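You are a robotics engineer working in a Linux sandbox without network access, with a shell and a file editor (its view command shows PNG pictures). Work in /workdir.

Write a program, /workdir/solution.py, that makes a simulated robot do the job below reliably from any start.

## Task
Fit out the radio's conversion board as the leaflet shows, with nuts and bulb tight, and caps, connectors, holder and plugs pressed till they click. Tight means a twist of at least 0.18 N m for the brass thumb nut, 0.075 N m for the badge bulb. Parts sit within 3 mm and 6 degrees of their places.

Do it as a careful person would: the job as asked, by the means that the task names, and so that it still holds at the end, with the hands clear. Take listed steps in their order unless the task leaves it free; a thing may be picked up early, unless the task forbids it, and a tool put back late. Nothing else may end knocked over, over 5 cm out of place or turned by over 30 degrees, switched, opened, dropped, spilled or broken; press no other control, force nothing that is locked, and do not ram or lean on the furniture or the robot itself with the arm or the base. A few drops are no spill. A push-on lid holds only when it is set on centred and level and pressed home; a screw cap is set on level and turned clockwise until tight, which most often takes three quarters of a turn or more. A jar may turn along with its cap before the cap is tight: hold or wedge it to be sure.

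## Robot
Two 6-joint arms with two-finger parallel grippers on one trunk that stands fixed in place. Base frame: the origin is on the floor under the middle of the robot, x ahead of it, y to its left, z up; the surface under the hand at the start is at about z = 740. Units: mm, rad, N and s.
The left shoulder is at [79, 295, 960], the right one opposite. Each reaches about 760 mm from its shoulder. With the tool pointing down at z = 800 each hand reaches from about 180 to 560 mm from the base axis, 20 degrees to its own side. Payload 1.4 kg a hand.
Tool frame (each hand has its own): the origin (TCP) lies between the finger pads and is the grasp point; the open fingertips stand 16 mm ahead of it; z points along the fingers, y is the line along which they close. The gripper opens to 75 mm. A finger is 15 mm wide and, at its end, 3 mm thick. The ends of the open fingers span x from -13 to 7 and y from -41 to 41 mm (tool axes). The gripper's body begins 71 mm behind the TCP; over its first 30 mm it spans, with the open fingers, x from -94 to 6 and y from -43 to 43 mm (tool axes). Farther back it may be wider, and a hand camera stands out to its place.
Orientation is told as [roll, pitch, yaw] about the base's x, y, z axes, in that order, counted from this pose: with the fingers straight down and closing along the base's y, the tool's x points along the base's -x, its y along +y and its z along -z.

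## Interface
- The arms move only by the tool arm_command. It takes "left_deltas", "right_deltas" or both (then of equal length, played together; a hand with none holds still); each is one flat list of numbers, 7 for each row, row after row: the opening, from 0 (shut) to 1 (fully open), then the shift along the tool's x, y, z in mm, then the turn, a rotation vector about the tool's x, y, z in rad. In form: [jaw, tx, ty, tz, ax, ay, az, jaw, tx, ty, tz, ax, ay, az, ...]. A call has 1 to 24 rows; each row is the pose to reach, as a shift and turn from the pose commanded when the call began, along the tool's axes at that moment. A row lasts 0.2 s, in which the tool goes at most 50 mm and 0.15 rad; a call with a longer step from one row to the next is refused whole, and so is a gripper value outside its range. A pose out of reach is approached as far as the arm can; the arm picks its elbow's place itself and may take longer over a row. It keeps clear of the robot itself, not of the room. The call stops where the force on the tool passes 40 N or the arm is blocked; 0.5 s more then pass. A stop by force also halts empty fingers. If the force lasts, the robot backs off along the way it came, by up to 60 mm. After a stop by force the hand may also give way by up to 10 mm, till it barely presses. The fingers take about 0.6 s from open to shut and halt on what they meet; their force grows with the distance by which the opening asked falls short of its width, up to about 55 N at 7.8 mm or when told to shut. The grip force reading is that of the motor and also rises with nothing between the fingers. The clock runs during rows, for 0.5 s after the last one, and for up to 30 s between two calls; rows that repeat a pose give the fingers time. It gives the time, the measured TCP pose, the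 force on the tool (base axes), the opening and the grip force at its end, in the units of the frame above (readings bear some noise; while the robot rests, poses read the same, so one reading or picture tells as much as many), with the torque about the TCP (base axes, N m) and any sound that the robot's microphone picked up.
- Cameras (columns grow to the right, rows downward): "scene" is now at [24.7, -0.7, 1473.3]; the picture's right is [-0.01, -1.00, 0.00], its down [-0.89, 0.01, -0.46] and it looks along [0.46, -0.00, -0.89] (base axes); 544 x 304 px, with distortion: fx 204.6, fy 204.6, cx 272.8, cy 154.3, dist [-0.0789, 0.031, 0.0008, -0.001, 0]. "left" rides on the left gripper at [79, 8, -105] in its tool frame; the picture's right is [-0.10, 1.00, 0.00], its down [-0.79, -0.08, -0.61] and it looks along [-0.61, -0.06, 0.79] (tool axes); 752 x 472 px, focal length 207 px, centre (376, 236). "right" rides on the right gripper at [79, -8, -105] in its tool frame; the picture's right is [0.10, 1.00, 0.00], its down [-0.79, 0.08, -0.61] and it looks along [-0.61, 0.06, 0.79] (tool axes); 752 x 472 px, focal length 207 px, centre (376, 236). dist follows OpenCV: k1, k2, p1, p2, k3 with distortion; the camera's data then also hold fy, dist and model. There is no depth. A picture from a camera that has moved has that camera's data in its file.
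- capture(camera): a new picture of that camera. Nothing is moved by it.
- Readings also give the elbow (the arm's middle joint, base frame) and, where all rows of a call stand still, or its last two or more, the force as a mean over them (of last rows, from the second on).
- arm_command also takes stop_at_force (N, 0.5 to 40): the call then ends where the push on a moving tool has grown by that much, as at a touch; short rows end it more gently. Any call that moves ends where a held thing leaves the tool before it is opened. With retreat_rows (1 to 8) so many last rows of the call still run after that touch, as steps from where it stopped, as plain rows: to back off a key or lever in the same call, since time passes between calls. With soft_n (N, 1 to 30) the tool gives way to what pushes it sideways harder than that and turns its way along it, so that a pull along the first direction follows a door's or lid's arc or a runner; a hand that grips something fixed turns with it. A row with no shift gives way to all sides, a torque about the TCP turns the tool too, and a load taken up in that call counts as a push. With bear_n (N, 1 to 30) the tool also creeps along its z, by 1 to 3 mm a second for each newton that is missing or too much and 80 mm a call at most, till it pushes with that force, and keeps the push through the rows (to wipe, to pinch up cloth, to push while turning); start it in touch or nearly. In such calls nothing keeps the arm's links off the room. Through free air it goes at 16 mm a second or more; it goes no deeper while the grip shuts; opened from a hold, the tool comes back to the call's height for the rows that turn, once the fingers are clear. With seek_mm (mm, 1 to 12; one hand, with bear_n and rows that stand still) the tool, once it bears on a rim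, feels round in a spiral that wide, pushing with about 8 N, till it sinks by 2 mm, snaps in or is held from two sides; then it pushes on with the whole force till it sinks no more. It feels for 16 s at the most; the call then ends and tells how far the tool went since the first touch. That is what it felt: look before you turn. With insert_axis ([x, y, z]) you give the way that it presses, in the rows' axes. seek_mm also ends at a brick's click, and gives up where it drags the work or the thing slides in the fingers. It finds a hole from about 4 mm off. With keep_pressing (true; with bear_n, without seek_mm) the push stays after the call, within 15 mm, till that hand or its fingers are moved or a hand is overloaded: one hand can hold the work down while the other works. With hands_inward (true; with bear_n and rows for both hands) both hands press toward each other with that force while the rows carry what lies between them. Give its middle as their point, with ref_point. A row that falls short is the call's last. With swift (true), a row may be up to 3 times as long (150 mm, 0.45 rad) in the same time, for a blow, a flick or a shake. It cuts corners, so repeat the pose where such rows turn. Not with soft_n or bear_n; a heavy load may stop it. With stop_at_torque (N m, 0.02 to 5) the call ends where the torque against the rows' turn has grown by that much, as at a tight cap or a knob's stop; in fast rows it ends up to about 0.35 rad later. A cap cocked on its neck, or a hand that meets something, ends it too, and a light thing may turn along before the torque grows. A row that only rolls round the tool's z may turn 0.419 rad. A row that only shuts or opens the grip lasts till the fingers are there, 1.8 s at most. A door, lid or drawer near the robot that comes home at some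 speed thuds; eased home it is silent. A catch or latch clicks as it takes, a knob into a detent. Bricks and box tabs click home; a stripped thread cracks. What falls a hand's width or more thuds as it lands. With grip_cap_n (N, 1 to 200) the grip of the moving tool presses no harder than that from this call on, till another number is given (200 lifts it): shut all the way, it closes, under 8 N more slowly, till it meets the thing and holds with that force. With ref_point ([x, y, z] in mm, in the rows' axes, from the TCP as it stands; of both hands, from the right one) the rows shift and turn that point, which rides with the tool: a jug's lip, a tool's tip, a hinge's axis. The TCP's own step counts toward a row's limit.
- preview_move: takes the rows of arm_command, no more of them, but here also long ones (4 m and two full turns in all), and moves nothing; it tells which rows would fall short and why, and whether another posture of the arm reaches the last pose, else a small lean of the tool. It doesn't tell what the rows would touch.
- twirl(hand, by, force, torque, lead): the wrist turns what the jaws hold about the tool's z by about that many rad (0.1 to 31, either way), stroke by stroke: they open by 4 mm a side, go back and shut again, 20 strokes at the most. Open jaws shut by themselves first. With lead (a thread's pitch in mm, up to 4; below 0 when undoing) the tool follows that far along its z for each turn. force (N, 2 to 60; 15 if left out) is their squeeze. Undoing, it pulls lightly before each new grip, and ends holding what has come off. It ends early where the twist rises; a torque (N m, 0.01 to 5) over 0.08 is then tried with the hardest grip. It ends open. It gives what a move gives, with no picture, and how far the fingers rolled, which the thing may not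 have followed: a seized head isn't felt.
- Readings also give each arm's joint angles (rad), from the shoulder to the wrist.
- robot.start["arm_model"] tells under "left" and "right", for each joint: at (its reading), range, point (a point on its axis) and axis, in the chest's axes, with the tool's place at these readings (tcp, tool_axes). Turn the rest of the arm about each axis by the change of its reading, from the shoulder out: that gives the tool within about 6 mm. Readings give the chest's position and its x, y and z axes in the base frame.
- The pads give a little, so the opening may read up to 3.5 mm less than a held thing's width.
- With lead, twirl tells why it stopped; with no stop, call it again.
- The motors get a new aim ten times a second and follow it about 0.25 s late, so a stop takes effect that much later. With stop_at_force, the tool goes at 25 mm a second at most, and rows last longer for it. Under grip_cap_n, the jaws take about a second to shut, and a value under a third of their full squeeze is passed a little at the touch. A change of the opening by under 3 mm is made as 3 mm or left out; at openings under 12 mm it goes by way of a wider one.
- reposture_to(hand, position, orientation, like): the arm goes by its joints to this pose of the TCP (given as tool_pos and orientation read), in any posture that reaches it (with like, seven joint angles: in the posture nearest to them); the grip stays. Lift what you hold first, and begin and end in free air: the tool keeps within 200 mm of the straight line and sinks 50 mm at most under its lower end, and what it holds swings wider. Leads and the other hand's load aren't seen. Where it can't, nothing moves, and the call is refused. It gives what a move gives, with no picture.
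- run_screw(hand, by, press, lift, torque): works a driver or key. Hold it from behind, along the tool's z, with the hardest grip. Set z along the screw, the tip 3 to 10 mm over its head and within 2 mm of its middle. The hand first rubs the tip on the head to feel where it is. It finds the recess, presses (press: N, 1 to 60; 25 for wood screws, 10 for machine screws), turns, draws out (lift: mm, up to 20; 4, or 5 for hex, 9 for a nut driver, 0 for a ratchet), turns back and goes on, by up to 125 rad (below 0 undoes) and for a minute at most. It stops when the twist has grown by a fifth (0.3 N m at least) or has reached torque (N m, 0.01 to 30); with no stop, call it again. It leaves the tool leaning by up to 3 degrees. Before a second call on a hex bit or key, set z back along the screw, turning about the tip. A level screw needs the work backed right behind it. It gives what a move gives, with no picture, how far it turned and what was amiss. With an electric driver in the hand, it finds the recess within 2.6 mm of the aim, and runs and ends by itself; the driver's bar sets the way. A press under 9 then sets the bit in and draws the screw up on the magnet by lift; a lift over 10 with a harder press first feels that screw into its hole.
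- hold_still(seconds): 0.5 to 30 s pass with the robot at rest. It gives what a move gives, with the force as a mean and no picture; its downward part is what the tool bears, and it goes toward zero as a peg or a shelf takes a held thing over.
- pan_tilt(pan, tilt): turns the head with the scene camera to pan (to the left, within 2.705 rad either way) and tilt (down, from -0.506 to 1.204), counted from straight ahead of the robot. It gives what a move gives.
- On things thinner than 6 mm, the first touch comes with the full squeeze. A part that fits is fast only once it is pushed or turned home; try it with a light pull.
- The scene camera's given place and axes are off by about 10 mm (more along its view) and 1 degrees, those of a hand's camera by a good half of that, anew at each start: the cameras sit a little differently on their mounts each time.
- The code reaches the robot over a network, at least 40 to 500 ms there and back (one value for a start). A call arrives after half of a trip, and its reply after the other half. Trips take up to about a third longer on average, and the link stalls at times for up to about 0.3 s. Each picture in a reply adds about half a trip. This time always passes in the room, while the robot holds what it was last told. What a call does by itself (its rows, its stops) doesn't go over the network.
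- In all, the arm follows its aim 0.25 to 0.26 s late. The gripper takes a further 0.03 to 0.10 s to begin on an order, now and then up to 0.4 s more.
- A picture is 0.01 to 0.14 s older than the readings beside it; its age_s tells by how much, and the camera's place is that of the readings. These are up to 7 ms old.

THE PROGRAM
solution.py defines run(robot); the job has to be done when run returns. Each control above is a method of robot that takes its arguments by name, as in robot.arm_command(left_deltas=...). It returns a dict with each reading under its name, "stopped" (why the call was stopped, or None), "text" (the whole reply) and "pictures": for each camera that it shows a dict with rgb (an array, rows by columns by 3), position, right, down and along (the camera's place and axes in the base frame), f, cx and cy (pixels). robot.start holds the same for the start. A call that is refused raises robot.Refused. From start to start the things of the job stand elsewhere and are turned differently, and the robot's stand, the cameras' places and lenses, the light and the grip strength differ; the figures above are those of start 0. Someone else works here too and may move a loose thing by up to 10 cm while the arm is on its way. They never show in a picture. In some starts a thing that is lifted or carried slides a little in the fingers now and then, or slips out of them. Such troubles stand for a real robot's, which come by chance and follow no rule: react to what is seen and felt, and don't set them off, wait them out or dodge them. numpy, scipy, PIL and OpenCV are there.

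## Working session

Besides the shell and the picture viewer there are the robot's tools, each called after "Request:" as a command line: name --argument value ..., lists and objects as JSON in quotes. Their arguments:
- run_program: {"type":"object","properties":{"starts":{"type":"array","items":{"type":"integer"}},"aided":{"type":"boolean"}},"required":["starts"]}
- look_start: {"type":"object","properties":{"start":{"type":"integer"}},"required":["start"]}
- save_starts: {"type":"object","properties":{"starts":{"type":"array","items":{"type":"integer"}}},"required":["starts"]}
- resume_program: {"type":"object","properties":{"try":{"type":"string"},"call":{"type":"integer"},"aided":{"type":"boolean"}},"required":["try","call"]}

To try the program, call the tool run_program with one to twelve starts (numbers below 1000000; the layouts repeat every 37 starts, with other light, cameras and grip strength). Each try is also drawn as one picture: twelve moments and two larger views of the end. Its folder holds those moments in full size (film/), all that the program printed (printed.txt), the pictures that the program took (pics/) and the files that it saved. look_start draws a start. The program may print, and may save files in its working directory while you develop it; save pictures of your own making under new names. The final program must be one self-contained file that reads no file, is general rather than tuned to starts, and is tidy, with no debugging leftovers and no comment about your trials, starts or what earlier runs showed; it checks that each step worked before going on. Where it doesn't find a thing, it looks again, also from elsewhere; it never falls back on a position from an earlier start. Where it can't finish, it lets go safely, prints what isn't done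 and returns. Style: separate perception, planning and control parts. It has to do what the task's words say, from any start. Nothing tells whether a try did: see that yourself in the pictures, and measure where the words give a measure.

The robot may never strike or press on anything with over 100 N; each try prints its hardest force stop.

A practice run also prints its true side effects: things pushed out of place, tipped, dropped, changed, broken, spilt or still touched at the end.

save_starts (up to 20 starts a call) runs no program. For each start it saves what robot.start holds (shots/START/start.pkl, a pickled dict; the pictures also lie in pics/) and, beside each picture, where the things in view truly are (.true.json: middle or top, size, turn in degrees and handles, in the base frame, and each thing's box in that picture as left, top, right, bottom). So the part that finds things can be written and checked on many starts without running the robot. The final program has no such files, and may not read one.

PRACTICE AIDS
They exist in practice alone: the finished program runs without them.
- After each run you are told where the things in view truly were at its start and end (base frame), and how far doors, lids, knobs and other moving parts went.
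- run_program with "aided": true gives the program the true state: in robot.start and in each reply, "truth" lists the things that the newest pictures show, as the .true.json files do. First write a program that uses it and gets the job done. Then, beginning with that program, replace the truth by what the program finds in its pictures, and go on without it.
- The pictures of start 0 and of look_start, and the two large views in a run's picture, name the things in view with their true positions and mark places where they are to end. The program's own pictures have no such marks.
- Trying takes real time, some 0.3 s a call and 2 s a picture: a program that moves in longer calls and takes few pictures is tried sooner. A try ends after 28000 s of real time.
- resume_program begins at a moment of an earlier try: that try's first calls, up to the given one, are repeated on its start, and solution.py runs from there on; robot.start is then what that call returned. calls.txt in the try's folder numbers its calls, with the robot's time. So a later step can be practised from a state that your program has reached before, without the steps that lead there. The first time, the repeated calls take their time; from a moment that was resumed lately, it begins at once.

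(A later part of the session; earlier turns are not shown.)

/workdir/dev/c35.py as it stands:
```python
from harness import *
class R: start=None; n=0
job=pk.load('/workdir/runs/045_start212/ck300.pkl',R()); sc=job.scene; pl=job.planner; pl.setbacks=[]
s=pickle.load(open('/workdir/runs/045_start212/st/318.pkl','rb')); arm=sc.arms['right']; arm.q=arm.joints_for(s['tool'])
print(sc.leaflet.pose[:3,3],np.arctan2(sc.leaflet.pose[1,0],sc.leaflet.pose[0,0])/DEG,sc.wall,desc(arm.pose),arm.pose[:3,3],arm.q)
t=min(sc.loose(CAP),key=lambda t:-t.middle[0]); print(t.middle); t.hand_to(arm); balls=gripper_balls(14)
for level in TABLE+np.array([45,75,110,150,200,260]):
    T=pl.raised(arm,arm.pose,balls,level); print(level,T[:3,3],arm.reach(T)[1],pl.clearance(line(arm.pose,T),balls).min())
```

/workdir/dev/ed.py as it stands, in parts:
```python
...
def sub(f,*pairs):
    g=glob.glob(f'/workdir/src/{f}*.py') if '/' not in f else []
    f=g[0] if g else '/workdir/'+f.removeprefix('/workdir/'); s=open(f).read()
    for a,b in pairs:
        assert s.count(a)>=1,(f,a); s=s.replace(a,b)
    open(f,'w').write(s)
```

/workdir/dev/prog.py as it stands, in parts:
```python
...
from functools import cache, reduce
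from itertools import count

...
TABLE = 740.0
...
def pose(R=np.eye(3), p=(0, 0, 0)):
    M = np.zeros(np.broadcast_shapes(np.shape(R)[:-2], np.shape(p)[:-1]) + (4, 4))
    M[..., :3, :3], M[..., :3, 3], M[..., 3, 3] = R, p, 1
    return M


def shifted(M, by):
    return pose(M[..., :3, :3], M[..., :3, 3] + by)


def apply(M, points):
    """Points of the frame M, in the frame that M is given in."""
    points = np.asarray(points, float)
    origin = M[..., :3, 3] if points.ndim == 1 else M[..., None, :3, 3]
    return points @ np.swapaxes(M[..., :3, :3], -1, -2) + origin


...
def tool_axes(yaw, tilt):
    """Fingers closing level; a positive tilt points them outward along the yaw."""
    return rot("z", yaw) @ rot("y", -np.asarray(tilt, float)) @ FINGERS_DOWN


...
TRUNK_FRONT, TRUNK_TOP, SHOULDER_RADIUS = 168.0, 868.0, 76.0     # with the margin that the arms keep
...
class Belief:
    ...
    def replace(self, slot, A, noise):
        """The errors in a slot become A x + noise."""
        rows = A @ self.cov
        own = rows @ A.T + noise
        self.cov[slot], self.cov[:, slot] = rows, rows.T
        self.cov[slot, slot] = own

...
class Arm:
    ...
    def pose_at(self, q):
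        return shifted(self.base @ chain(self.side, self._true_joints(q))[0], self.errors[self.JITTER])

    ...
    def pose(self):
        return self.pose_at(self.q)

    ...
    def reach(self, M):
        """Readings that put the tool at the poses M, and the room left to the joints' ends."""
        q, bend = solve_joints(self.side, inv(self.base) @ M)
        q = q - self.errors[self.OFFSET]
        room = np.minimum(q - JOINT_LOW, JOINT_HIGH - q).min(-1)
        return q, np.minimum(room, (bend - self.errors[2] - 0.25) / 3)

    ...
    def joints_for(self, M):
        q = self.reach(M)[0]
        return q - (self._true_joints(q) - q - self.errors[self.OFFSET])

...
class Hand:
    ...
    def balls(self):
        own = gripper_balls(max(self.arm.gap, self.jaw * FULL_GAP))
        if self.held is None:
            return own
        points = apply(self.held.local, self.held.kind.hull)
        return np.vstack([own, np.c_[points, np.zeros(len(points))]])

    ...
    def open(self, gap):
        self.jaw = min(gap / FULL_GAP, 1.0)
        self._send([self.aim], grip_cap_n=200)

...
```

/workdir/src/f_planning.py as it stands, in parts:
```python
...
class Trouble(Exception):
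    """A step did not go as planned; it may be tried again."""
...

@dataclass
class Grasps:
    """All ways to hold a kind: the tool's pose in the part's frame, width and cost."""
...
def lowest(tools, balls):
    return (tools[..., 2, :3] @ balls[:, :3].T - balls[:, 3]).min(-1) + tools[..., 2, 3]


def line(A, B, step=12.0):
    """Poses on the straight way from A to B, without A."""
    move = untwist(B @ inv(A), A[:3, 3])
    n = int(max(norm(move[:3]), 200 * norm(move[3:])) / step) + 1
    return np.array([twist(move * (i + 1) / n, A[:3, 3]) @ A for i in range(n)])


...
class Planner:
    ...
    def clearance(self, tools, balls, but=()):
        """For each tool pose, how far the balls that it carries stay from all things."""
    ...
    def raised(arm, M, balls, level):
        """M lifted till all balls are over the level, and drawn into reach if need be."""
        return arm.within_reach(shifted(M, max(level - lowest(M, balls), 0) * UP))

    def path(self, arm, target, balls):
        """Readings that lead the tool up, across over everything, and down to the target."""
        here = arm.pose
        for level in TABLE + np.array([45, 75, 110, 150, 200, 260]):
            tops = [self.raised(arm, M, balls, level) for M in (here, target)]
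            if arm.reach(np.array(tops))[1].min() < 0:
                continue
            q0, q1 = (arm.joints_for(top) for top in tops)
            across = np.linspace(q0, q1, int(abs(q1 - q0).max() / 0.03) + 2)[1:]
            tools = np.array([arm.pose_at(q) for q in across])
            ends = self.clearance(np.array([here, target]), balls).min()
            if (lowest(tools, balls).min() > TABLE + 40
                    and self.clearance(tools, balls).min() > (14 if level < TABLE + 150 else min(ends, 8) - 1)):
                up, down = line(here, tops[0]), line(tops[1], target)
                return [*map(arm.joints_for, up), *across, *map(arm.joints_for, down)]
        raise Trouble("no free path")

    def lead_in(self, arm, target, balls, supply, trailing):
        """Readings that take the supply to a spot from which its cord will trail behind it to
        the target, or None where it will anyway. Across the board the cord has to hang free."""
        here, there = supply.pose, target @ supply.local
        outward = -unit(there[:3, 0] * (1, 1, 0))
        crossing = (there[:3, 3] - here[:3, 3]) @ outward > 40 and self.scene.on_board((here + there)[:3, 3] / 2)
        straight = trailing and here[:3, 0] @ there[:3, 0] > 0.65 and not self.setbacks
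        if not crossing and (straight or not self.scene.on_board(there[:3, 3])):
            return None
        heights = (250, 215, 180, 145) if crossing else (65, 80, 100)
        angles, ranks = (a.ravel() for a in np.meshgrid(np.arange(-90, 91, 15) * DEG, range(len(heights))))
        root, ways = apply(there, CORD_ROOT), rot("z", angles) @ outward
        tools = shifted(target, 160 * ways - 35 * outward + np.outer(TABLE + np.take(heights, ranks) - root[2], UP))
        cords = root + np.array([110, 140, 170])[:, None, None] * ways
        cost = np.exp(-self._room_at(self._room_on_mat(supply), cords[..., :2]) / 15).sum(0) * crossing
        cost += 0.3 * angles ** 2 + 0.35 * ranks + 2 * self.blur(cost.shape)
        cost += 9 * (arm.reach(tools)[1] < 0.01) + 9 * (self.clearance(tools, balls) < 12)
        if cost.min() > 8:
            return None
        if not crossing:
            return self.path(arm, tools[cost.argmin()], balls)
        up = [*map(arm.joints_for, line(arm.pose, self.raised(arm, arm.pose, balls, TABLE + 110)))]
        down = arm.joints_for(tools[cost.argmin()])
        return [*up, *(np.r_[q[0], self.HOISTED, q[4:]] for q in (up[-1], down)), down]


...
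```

View /workdir/v/a.png

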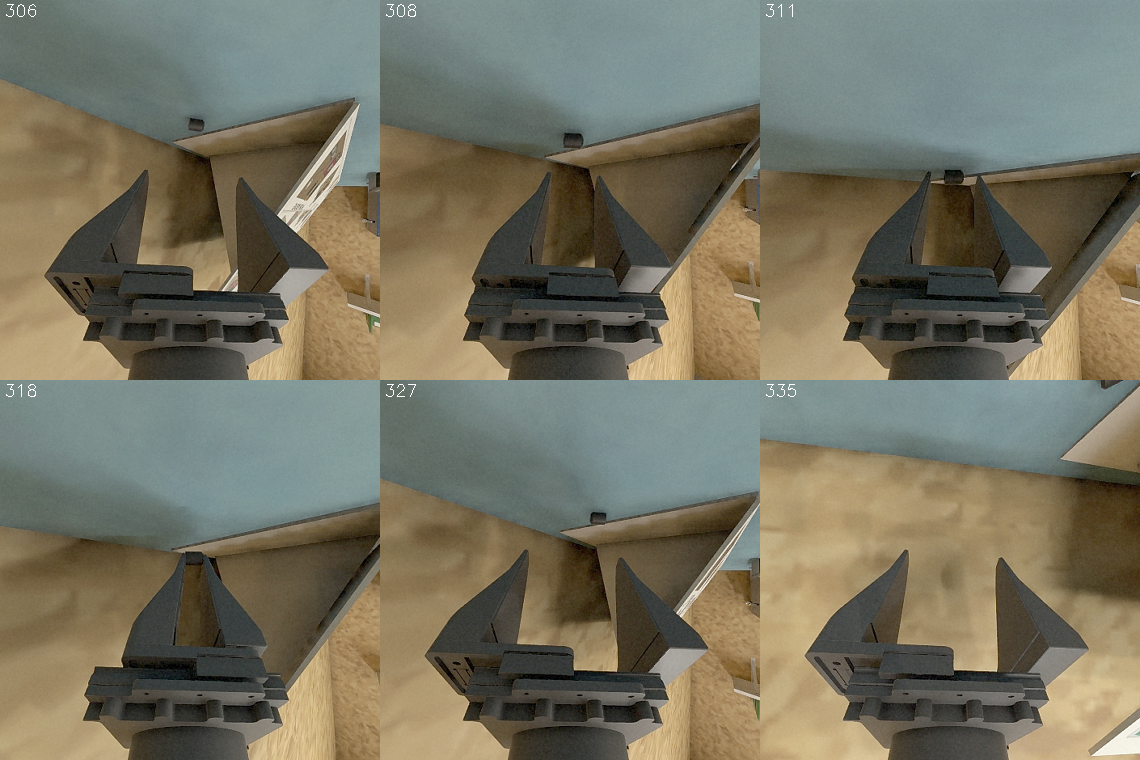

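```bash
cd /workdir/dev && cat > e52.py <<'EOF'
import ed
s=open('../src/f_planning.py').read()
a=s.index("    def path(self, arm, target, balls):"); b=s.index("    def lead_in(")
new='''    def _way_up(self, arm, M, balls, level, back):
        """From M out from under the trunk's ledge, up to the level, and by at most `back`
        toward the front of the leaflet: the corners of that way."""
        x, _, z = apply(M, balls[:, :3]).T
        out = shifted(M, ((TRUNK_FRONT + 18 - x + balls[:, 3])[z < TRUNK_TOP].max(initial=0), 0, 0))
        top = self.raised(arm, out, balls, level)
        return M, out, top, shifted(top, (np.clip(self.scene.leaflet.pose[0, 3] - 40 - top[0, 3], -back, 0), 0, 0))

    def path(self, arm, target, balls):
        """Readings that lead the tool up, across over everything, and down to the target."""
        ends = np.array([arm.pose, target])
        tightest = min(self.clearance(ends, balls).min(), 8) - 1
        for back, level in product((0, 180), TABLE + np.array([45, 75, 110, 150, 200, 260])):
            up, down = ways = np.array([self._way_up(arm, M, balls, level, back) for M in ends])
            if arm.reach(ways[:, 2:])[1].min() < 0:
                continue
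            q0, q1 = (arm.joints_for(way[-1]) for way in ways)
            across = np.linspace(q0, q1, int(abs(q1 - q0).max() / 0.03) + 2)[1:]
            tools = np.array([arm.pose_at(q) for q in across])
            if (lowest(tools, balls).min() > TABLE + 40
                    and self.clearance(tools, balls).min() > (14 if level < TABLE + 150 else tightest)
                    and (not back or self.clearance(through([*up[2:], *down[:1:-1]][:2]), balls).min() > tightest - 2)):
                return [*map(arm.joints_for, through(up)), *across, *map(arm.joints_for, through(down[::-1]))]
        raise Trouble("no free path")

'''
new=new.replace("""                    and self.clearance(tools, balls).min() > (14 if level < TABLE + 150 else tightest)
                    and (not back or self.clearance(through([*up[2:], *down[:1:-1]][:2]), balls).min() > tightest - 2)):
""","""                    and self.clearance(tools, balls).min() > (14 if level < TABLE + 150 else tightest)
                    and all(self.clearance(through(way[2:]), balls).min() > tightest - 2 for way in ways if back)):
""")
open('../src/f_planning.py','w').write(s[:a]+new+s[b:])
ed.sub('f_p',('''@dataclass
class Leg:''','''def through(corners):
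    """Poses on the straight ways from corner to corner."""
    return np.vstack([line(A, B) for A, B in zip(corners, corners[1:])])


@dataclass
class Leg:'''))
ed.sub('a_g',("from itertools import count","from itertools import count, product"))
EOF
python e52.py; cd .. && ./build.sh && cd dev && cat >> c35.py <<'EOF'
t0=time.time()
for xy in ((400,-250),(330,-100),(450,-300)):
    w=pl.path(arm,pose(tool_axes(0.8,0.85),(*xy,775)),balls); P=np.array([arm.pose_at(q) for q in w]); print(len(w),P[::len(P)//8,:3,3].round().tolist(),pl.clearance(P,balls).min())
print(time.time()-t0)
EOF
python c35.py | tail -4; cd ..; cat solution.py
```

```text
74 [[661.0, -109.0, 776.0], [661.0, -108.0, 865.0], [638.0, -139.0, 876.0], [605.0, -169.0, 884.0], [564.0, -196.0, 887.0], [515.0, -219.0, 885.0], [459.0, -237.0, 878.0], [400.0, -250.0, 864.0], [400.0, -250.0, 775.0]] -2.001379849687881
88 [[661.0, -109.0, 776.0], [661.0, -108.0, 905.0], [626.0, -89.0, 926.0], [575.0, -73.0, 941.0], [515.0, -66.0, 947.0], [448.0, -70.0, 941.0], [379.0, -84.0, 924.0], [330.0, -100.0, 881.0]] -1.9979364034303195
65 [[661.0, -109.0, 776.0], [661.0, -108.0, 865.0], [645.0, -149.0, 870.0], [619.0, -192.0, 875.0], [583.0, -231.0, 876.0], [540.0, -263.0, 875.0], [490.0, -287.0, 870.0], [450.0, -300.0, 853.0], [450.0, -300.0, 775.0]] -2.001379849687881
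0.16881275177001953
import sys; sys.path.insert(0,'/workdir/dev')
from harness import *
def run(robot):
    job,rob=resume(robot,'041_start212/ck179.pkl'); do(job,[5,6,7,8],False)
```

Request:
resume_program --try "041_start212" --call 179

```text
start 212: the program ran to its end; ended at 942 s after 311 calls; force stops 0; side effects: none; picture: runs/046_start212/film.png
truly, at the start (base frame, mm): conversion board middle [389.0, 95.0, 778.0], turned -88.0 degrees; red amplifier module middle [415.0, -171.0, 751.0], turned -139.0 degrees; white spacer middle [478.0, -263.0, 747.0], turned 109.0 degrees; white spacer middle [526.0, -160.0, 747.0], turned 75.0 degrees; white spacer middle [307.0, -350.0, 747.0], turned 95.0 degrees; white spacer middle [188.0, -114.0, 747.0], turned 130.0 degrees; black power supply middle [468.0, 323.0, 756.0], turned -90.0 degrees; wooden clamp bar middle [402.0, 316.0, 746.0], turned -21.0 degrees; black post cap middle [196.0, 162.0, 746.0], turned -93.0 degrees; black post cap middle [255.0, -90.0, 746.0], turned 178.0 degrees; black post cap middle [235.0, -148.0, 746.0], turned -17.0 degrees; green terminal block middle [274.0, -212.0, 746.0], turned 68.0 degrees; green terminal block middle [217.0, -205.0, 746.0], turned -103.0 degrees; brass thumb nut middle [245.0, 306.0, 747.0], turned 52.0 degrees; brass thumb nut middle [212.0, 210.0, 747.0], turned 148.0 degrees; green lever connector middle [199.0, 356.0, 747.0], turned -163.0 degrees
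truly, at the end (base frame, mm): conversion board middle [389.0, 95.0, 778.0], turned -89.0 degrees; red amplifier module middle [344.0, 156.0, 780.0], turned -88.0 degrees; black power supply middle [468.0, 323.0, 756.0], turned -90.0 degrees; wooden clamp bar middle [402.0, 316.0, 746.0], turned -21.0 degrees; black post cap middle [377.0, 108.0, 778.0], turned -98.0 degrees; green terminal block middle [274.0, -212.0, 746.0], turned 68.0 degrees; green terminal block middle [217.0, -205.0, 746.0], turned -103.0 degrees; brass thumb nut middle [245.0, 306.0, 747.0], turned 52.0 degrees; brass thumb nut middle [212.0, 210.0, 747.0], turned 148.0 degrees; green lever connector middle [199.0, 356.0, 747.0], turned -163.0 degrees; green lever connector middle [297.0, 277.0, 747.0], turned 101.0 degrees; badge lamp holder middle [292.0, 413.0, 753.0], turned 8.0 degrees; badge bulb middle [296.0, -106.0, 750.0], turned 140.0 degrees; supply plug middle [359.0, 419.0, 746.0], turned -90.0 degrees; green test lead middle [294.0, -508.0, 743.0]; brown test lead middle [225.0, -508.0, 743.0]
```

```bash
cd /workdir && cat runs/046_start212/sum.txt | cut -c1-900; grep -c "robot's body" runs/046_start212/log.txt
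```

```text
fit 5 cap 179 [183: the cap is not where it was] l
fit 6 cap 231 l l
fit 7 cap 298 l l
fit 8 cap 362 s H [387: no free path] s H [411: the cap is not where it was] s H ~ l l
cpu 50 calls 490 left []
1
```

```bash
cd /workdir && grep -v "fit board\|fit ampl" runs/046_start212/log.txt | sed 's/M \[[^]]*\]//; s/left hand out of reach, approached as far as the arm can//; s/right hand out of reach, approached as far as the arm can//' | tr -s ' ' | cut -c1-170 | awk '/STEP fit 8/{f=1} f' | grep -v "capture\|<observe" | head -60; grep "robot's body" runs/046_start212/log.txt | cut -c1-250
```

```text
STEP fit 8 cap
363 691s l park<travel<_look_at 12 [339.3 348.4 907.5] F [ 4.2 -0.4 0.3] gap 74.7 0.0
364 695s l park<travel<_look_at 12 [ 279. 474.3 1001.3] F [ 0.8 1. -0.8] gap 74.7 0.1
 LEG cap [ 669. -100. 746.] right yaw 46 tilt 50 askew 38.25 lean 0.09 axis [-0.09 0.07 0.99]
379 723s r travel<pick<fetch 9 [ 658. -113.2 777.1] F [-9. -1.5 2.6] gap 38.5 0.1
 fit cap 69 0.89 4 [ 0. -2.6 1.1 0. -0. -1.4]
381 725s r glide<pick<fetch 2 [ 655.5 -109.6 762.4] F [-9.2 -1.7 0.6] gap 38.5 0.1
382 726s r glide<pick<fetch 3 [ 656.3 -111.4 747.4] F [-5.2 -1.1 3.7] gap 38.5 0.1
 fit cap 70 0.67 1 [-1.3 -1.5 0.6 0.3 0.2 -1.4]
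384 729s r settle<pick<fetch 4 [ 656.2 -111.8 747.5] F [0.4 1. 1.7] gap 38.5 0.1
385 730s r close<pick<fetch 2 [ 657. -112.2 746.7] F [-2.83 -0.7 1.98] gap 14.3 57.3
386 732s r glide<rise<pick 3 [ 656.4 -113.1 765.7] F [-1.1 -0.2 -1.4] gap 14.2 57.2
 fit cap 34 0.51 2 [ 5.2 1. 0.6 -1.9 1.9 -7.4]
 fit cap 37 0.54 2 [ 5.1 1.1 0.6 -2. 1.9 -8.1]
 fit cap 36 0.51 2 [ 4.4 0.7 0.7 -2.3 2.3 -5.6]
 TROUBLE no free path
388 734s r glide<rise<recover 4 [ 656. -114.2 780.7] F [ 1. 0.8 -3.3] gap 14.2 57.3
389 736s r open<recover<do 1 [ 655. -113.9 781.2] F [ 6.64 1.23 -2.05] gap 21.2 0.1
390 737s r glide<recover<do 3 [ 655.2 -114.3 795.2] F [-2.9 -1.3 -1.3] gap 21.2 0.1
391 742s r park<travel<_look_at 17 [ 269.5 -469.4 1003.7] F [-2.1 1.1 -2.4] gap 75.0 0.0
394 751s l park<travel<_look_at 18 [281.7 477.2 997.2] F [2.7 2.3 1.6] gap 74.7 0.1
 LEG cap [651. -85. 746.] right yaw -93 tilt -21 askew 38.25 lean 0.35 axis [-0.35 0.46 0.82]
409 787s r travel<pick<fetch 15 [ 585.8 -107.6 947.3] F [9. 0.3 1.7] gap 38.0 0.0
410 791s r travel<pick<fetch 15 [639.5 -89.2 779.8] F [-10.7 -2.2 2. ] gap 38.0 0.0
 fit cap 57 0.12 1 [ 0.9 -0.2 0.4 -0. -0.1 1.5]
 fit cap 60 0.30 17 [ 8.4 9.6 3. 0. -0.3 19.2]
 fit cap 59 0.33 15 [ 1.8 11.1 3.1 -3.4 -4.9 20.1]
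 TROUBLE the cap is not where it was
412 793s r open<recover<do 1 [640.9 -89.1 780.8] F [-7.39 -1.5 0.72] gap 45.0 0.0
413 795s r glide<recover<do 4 [641.2 -91. 799.6] F [-4.5 -1.8 -0.9] gap 45.0 0.2
414 799s r park<travel<_look_at 17 [ 274.9 -470.7 999. ] F [ 3.6 -1.2 1.5] gap 75.0 0.0
417 808s l park<travel<_look_at 16 [283.9 476.3 995.6] F [3. 0.9 1.2] gap 74.7 0.0
 LEG cap [651. -85. 746.] right yaw 78 tilt 50 askew 38.25 lean -0.25 axis [ 0.25 -0.34 -0.91]
424 823s r travel<pick<fetch 10 [642.4 -96.5 780.9] F [ 1.3 -0.9 1.6] gap 38.0 0.0
 fit cap 62 0.95 1 [-0.4 -0.8 0.3 0. 0.1 -2.2]
426 826s r glide<pick<fetch 3 [638.5 -98.2 762. ] F [ 1. -0.5 0.2] gap 38.0 0.1
427 827s r glide<pick<fetch 3 [636.9 -99. 750. ] F [-7. -3. 5.1] gap 38.0 0.1
 fit cap 57 0.93 1 [ 0.4 -0.8 -0.1 -0.1 -0.2 0.2]
429 829s r settle<pick<fetch 3 [637. -99.4 749.1] F [-6.9 -3.4 7.8] gap 38.1 0.9
430 831s r settle<pick<fetch 4 [637.5 -99.4 749.4] F [-9.8 -3.6 8. ] gap 38.1 0.7
431 832s r settle<pick<fetch 4 [637.7 -99.2 749.9] F [-2. -2.7 3.9] gap 38.0 0.0
432 834s r settle<pick<fetch 4 [ 641. -100.3 750.1] F [-8.4 -3.2 4.8] gap 38.1 0.6
433 835s r close<pick<fetch 2 [ 640.4 -100.5 748.5] F [-0.85 -0.91 2.94] gap 15.6 56.7
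434 837s r glide<rise<pick 3 [ 639.8 -101.8 768. ] F [ 6. 0.7 -2.6] gap 15.6 56.5
 fit cap 64 0.57 20 [ -2.2 5.1 -1.2 -13.5 -3.3 27.9]
 fit cap 64 0.53 20 [ -2.2 5.4 -1.2 -13.7 -3.1 28.2]
 fit cap 66 0.66 10 [ -0. 3. -1.1 -16. 2.2 18.8]
436 842s r travel<lay<fetch 16 [ 438.2 -199.8 771.9] F [0.3 0.1 3.2] gap 15.6 57.1
 fit cap 66 0.51 2 [ 1.5 0.8 -0.7 -0.2 1.2 2.9]
 fit cap 69 0.73 3 [-0.1 -2.3 -0.5 -0.7 3.1 1.3]
 fit cap 69 0.73 2 [-0.1 -2.3 -0.5 -1.3 3.3 0.9]
 SLID
438 844s r glide<lay<fetch 4 [ 438.8 -196.7 752.7] F [-2.3 -1.1 1.4] gap 15.6 57.1
439 846s r glide<lay<fetch 3 [ 441.2 -197.1 750.6] F [-3.6 -2. 8.7] gap 15.6 56.8
440 847s r open<let_go<lay 1 [ 440.8 -196.8 748.7] F [-2.45 -0.61 2.96] gap 24.5 0.0
441 848s r glide<withdraw<let_go 4 [ 434.4 -200. 775.7] F [ 2. 1.4 -1.4] gap 24.5 0.0
 fit cap 66 0.71 10 [ 3.4 2.4 1.6 -1.2 0.4 14. ]
 LEG cap [ 459. -187. 746.] right yaw -85 tilt -35 -> yaw 60 tilt 40 [ 384. -252. 742.] width 12
445 858s r travel<pick<fetch 13 [ 441. -164.2 820.6] F [-3.9 0.1 1.2] gap 25.9 0.1
446 861s r travel<pick<fetch 12 [ 449.4 -196.7 787.4] F [ 0.1 -0.4 1. ] gap 25.9 0.0
303 589s l travel<pick<fetch 10 [185.5  88.8 792.1] F [1.6 0.  0.2] M [ 0.04 -0.02 -0.04] gap 25.9 0.1 left hand out of reach, approached as far as the arm can: row 10 (row 10: the arm would meet the robot's body; short by 5.0 mm and 0.0 rad)
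```

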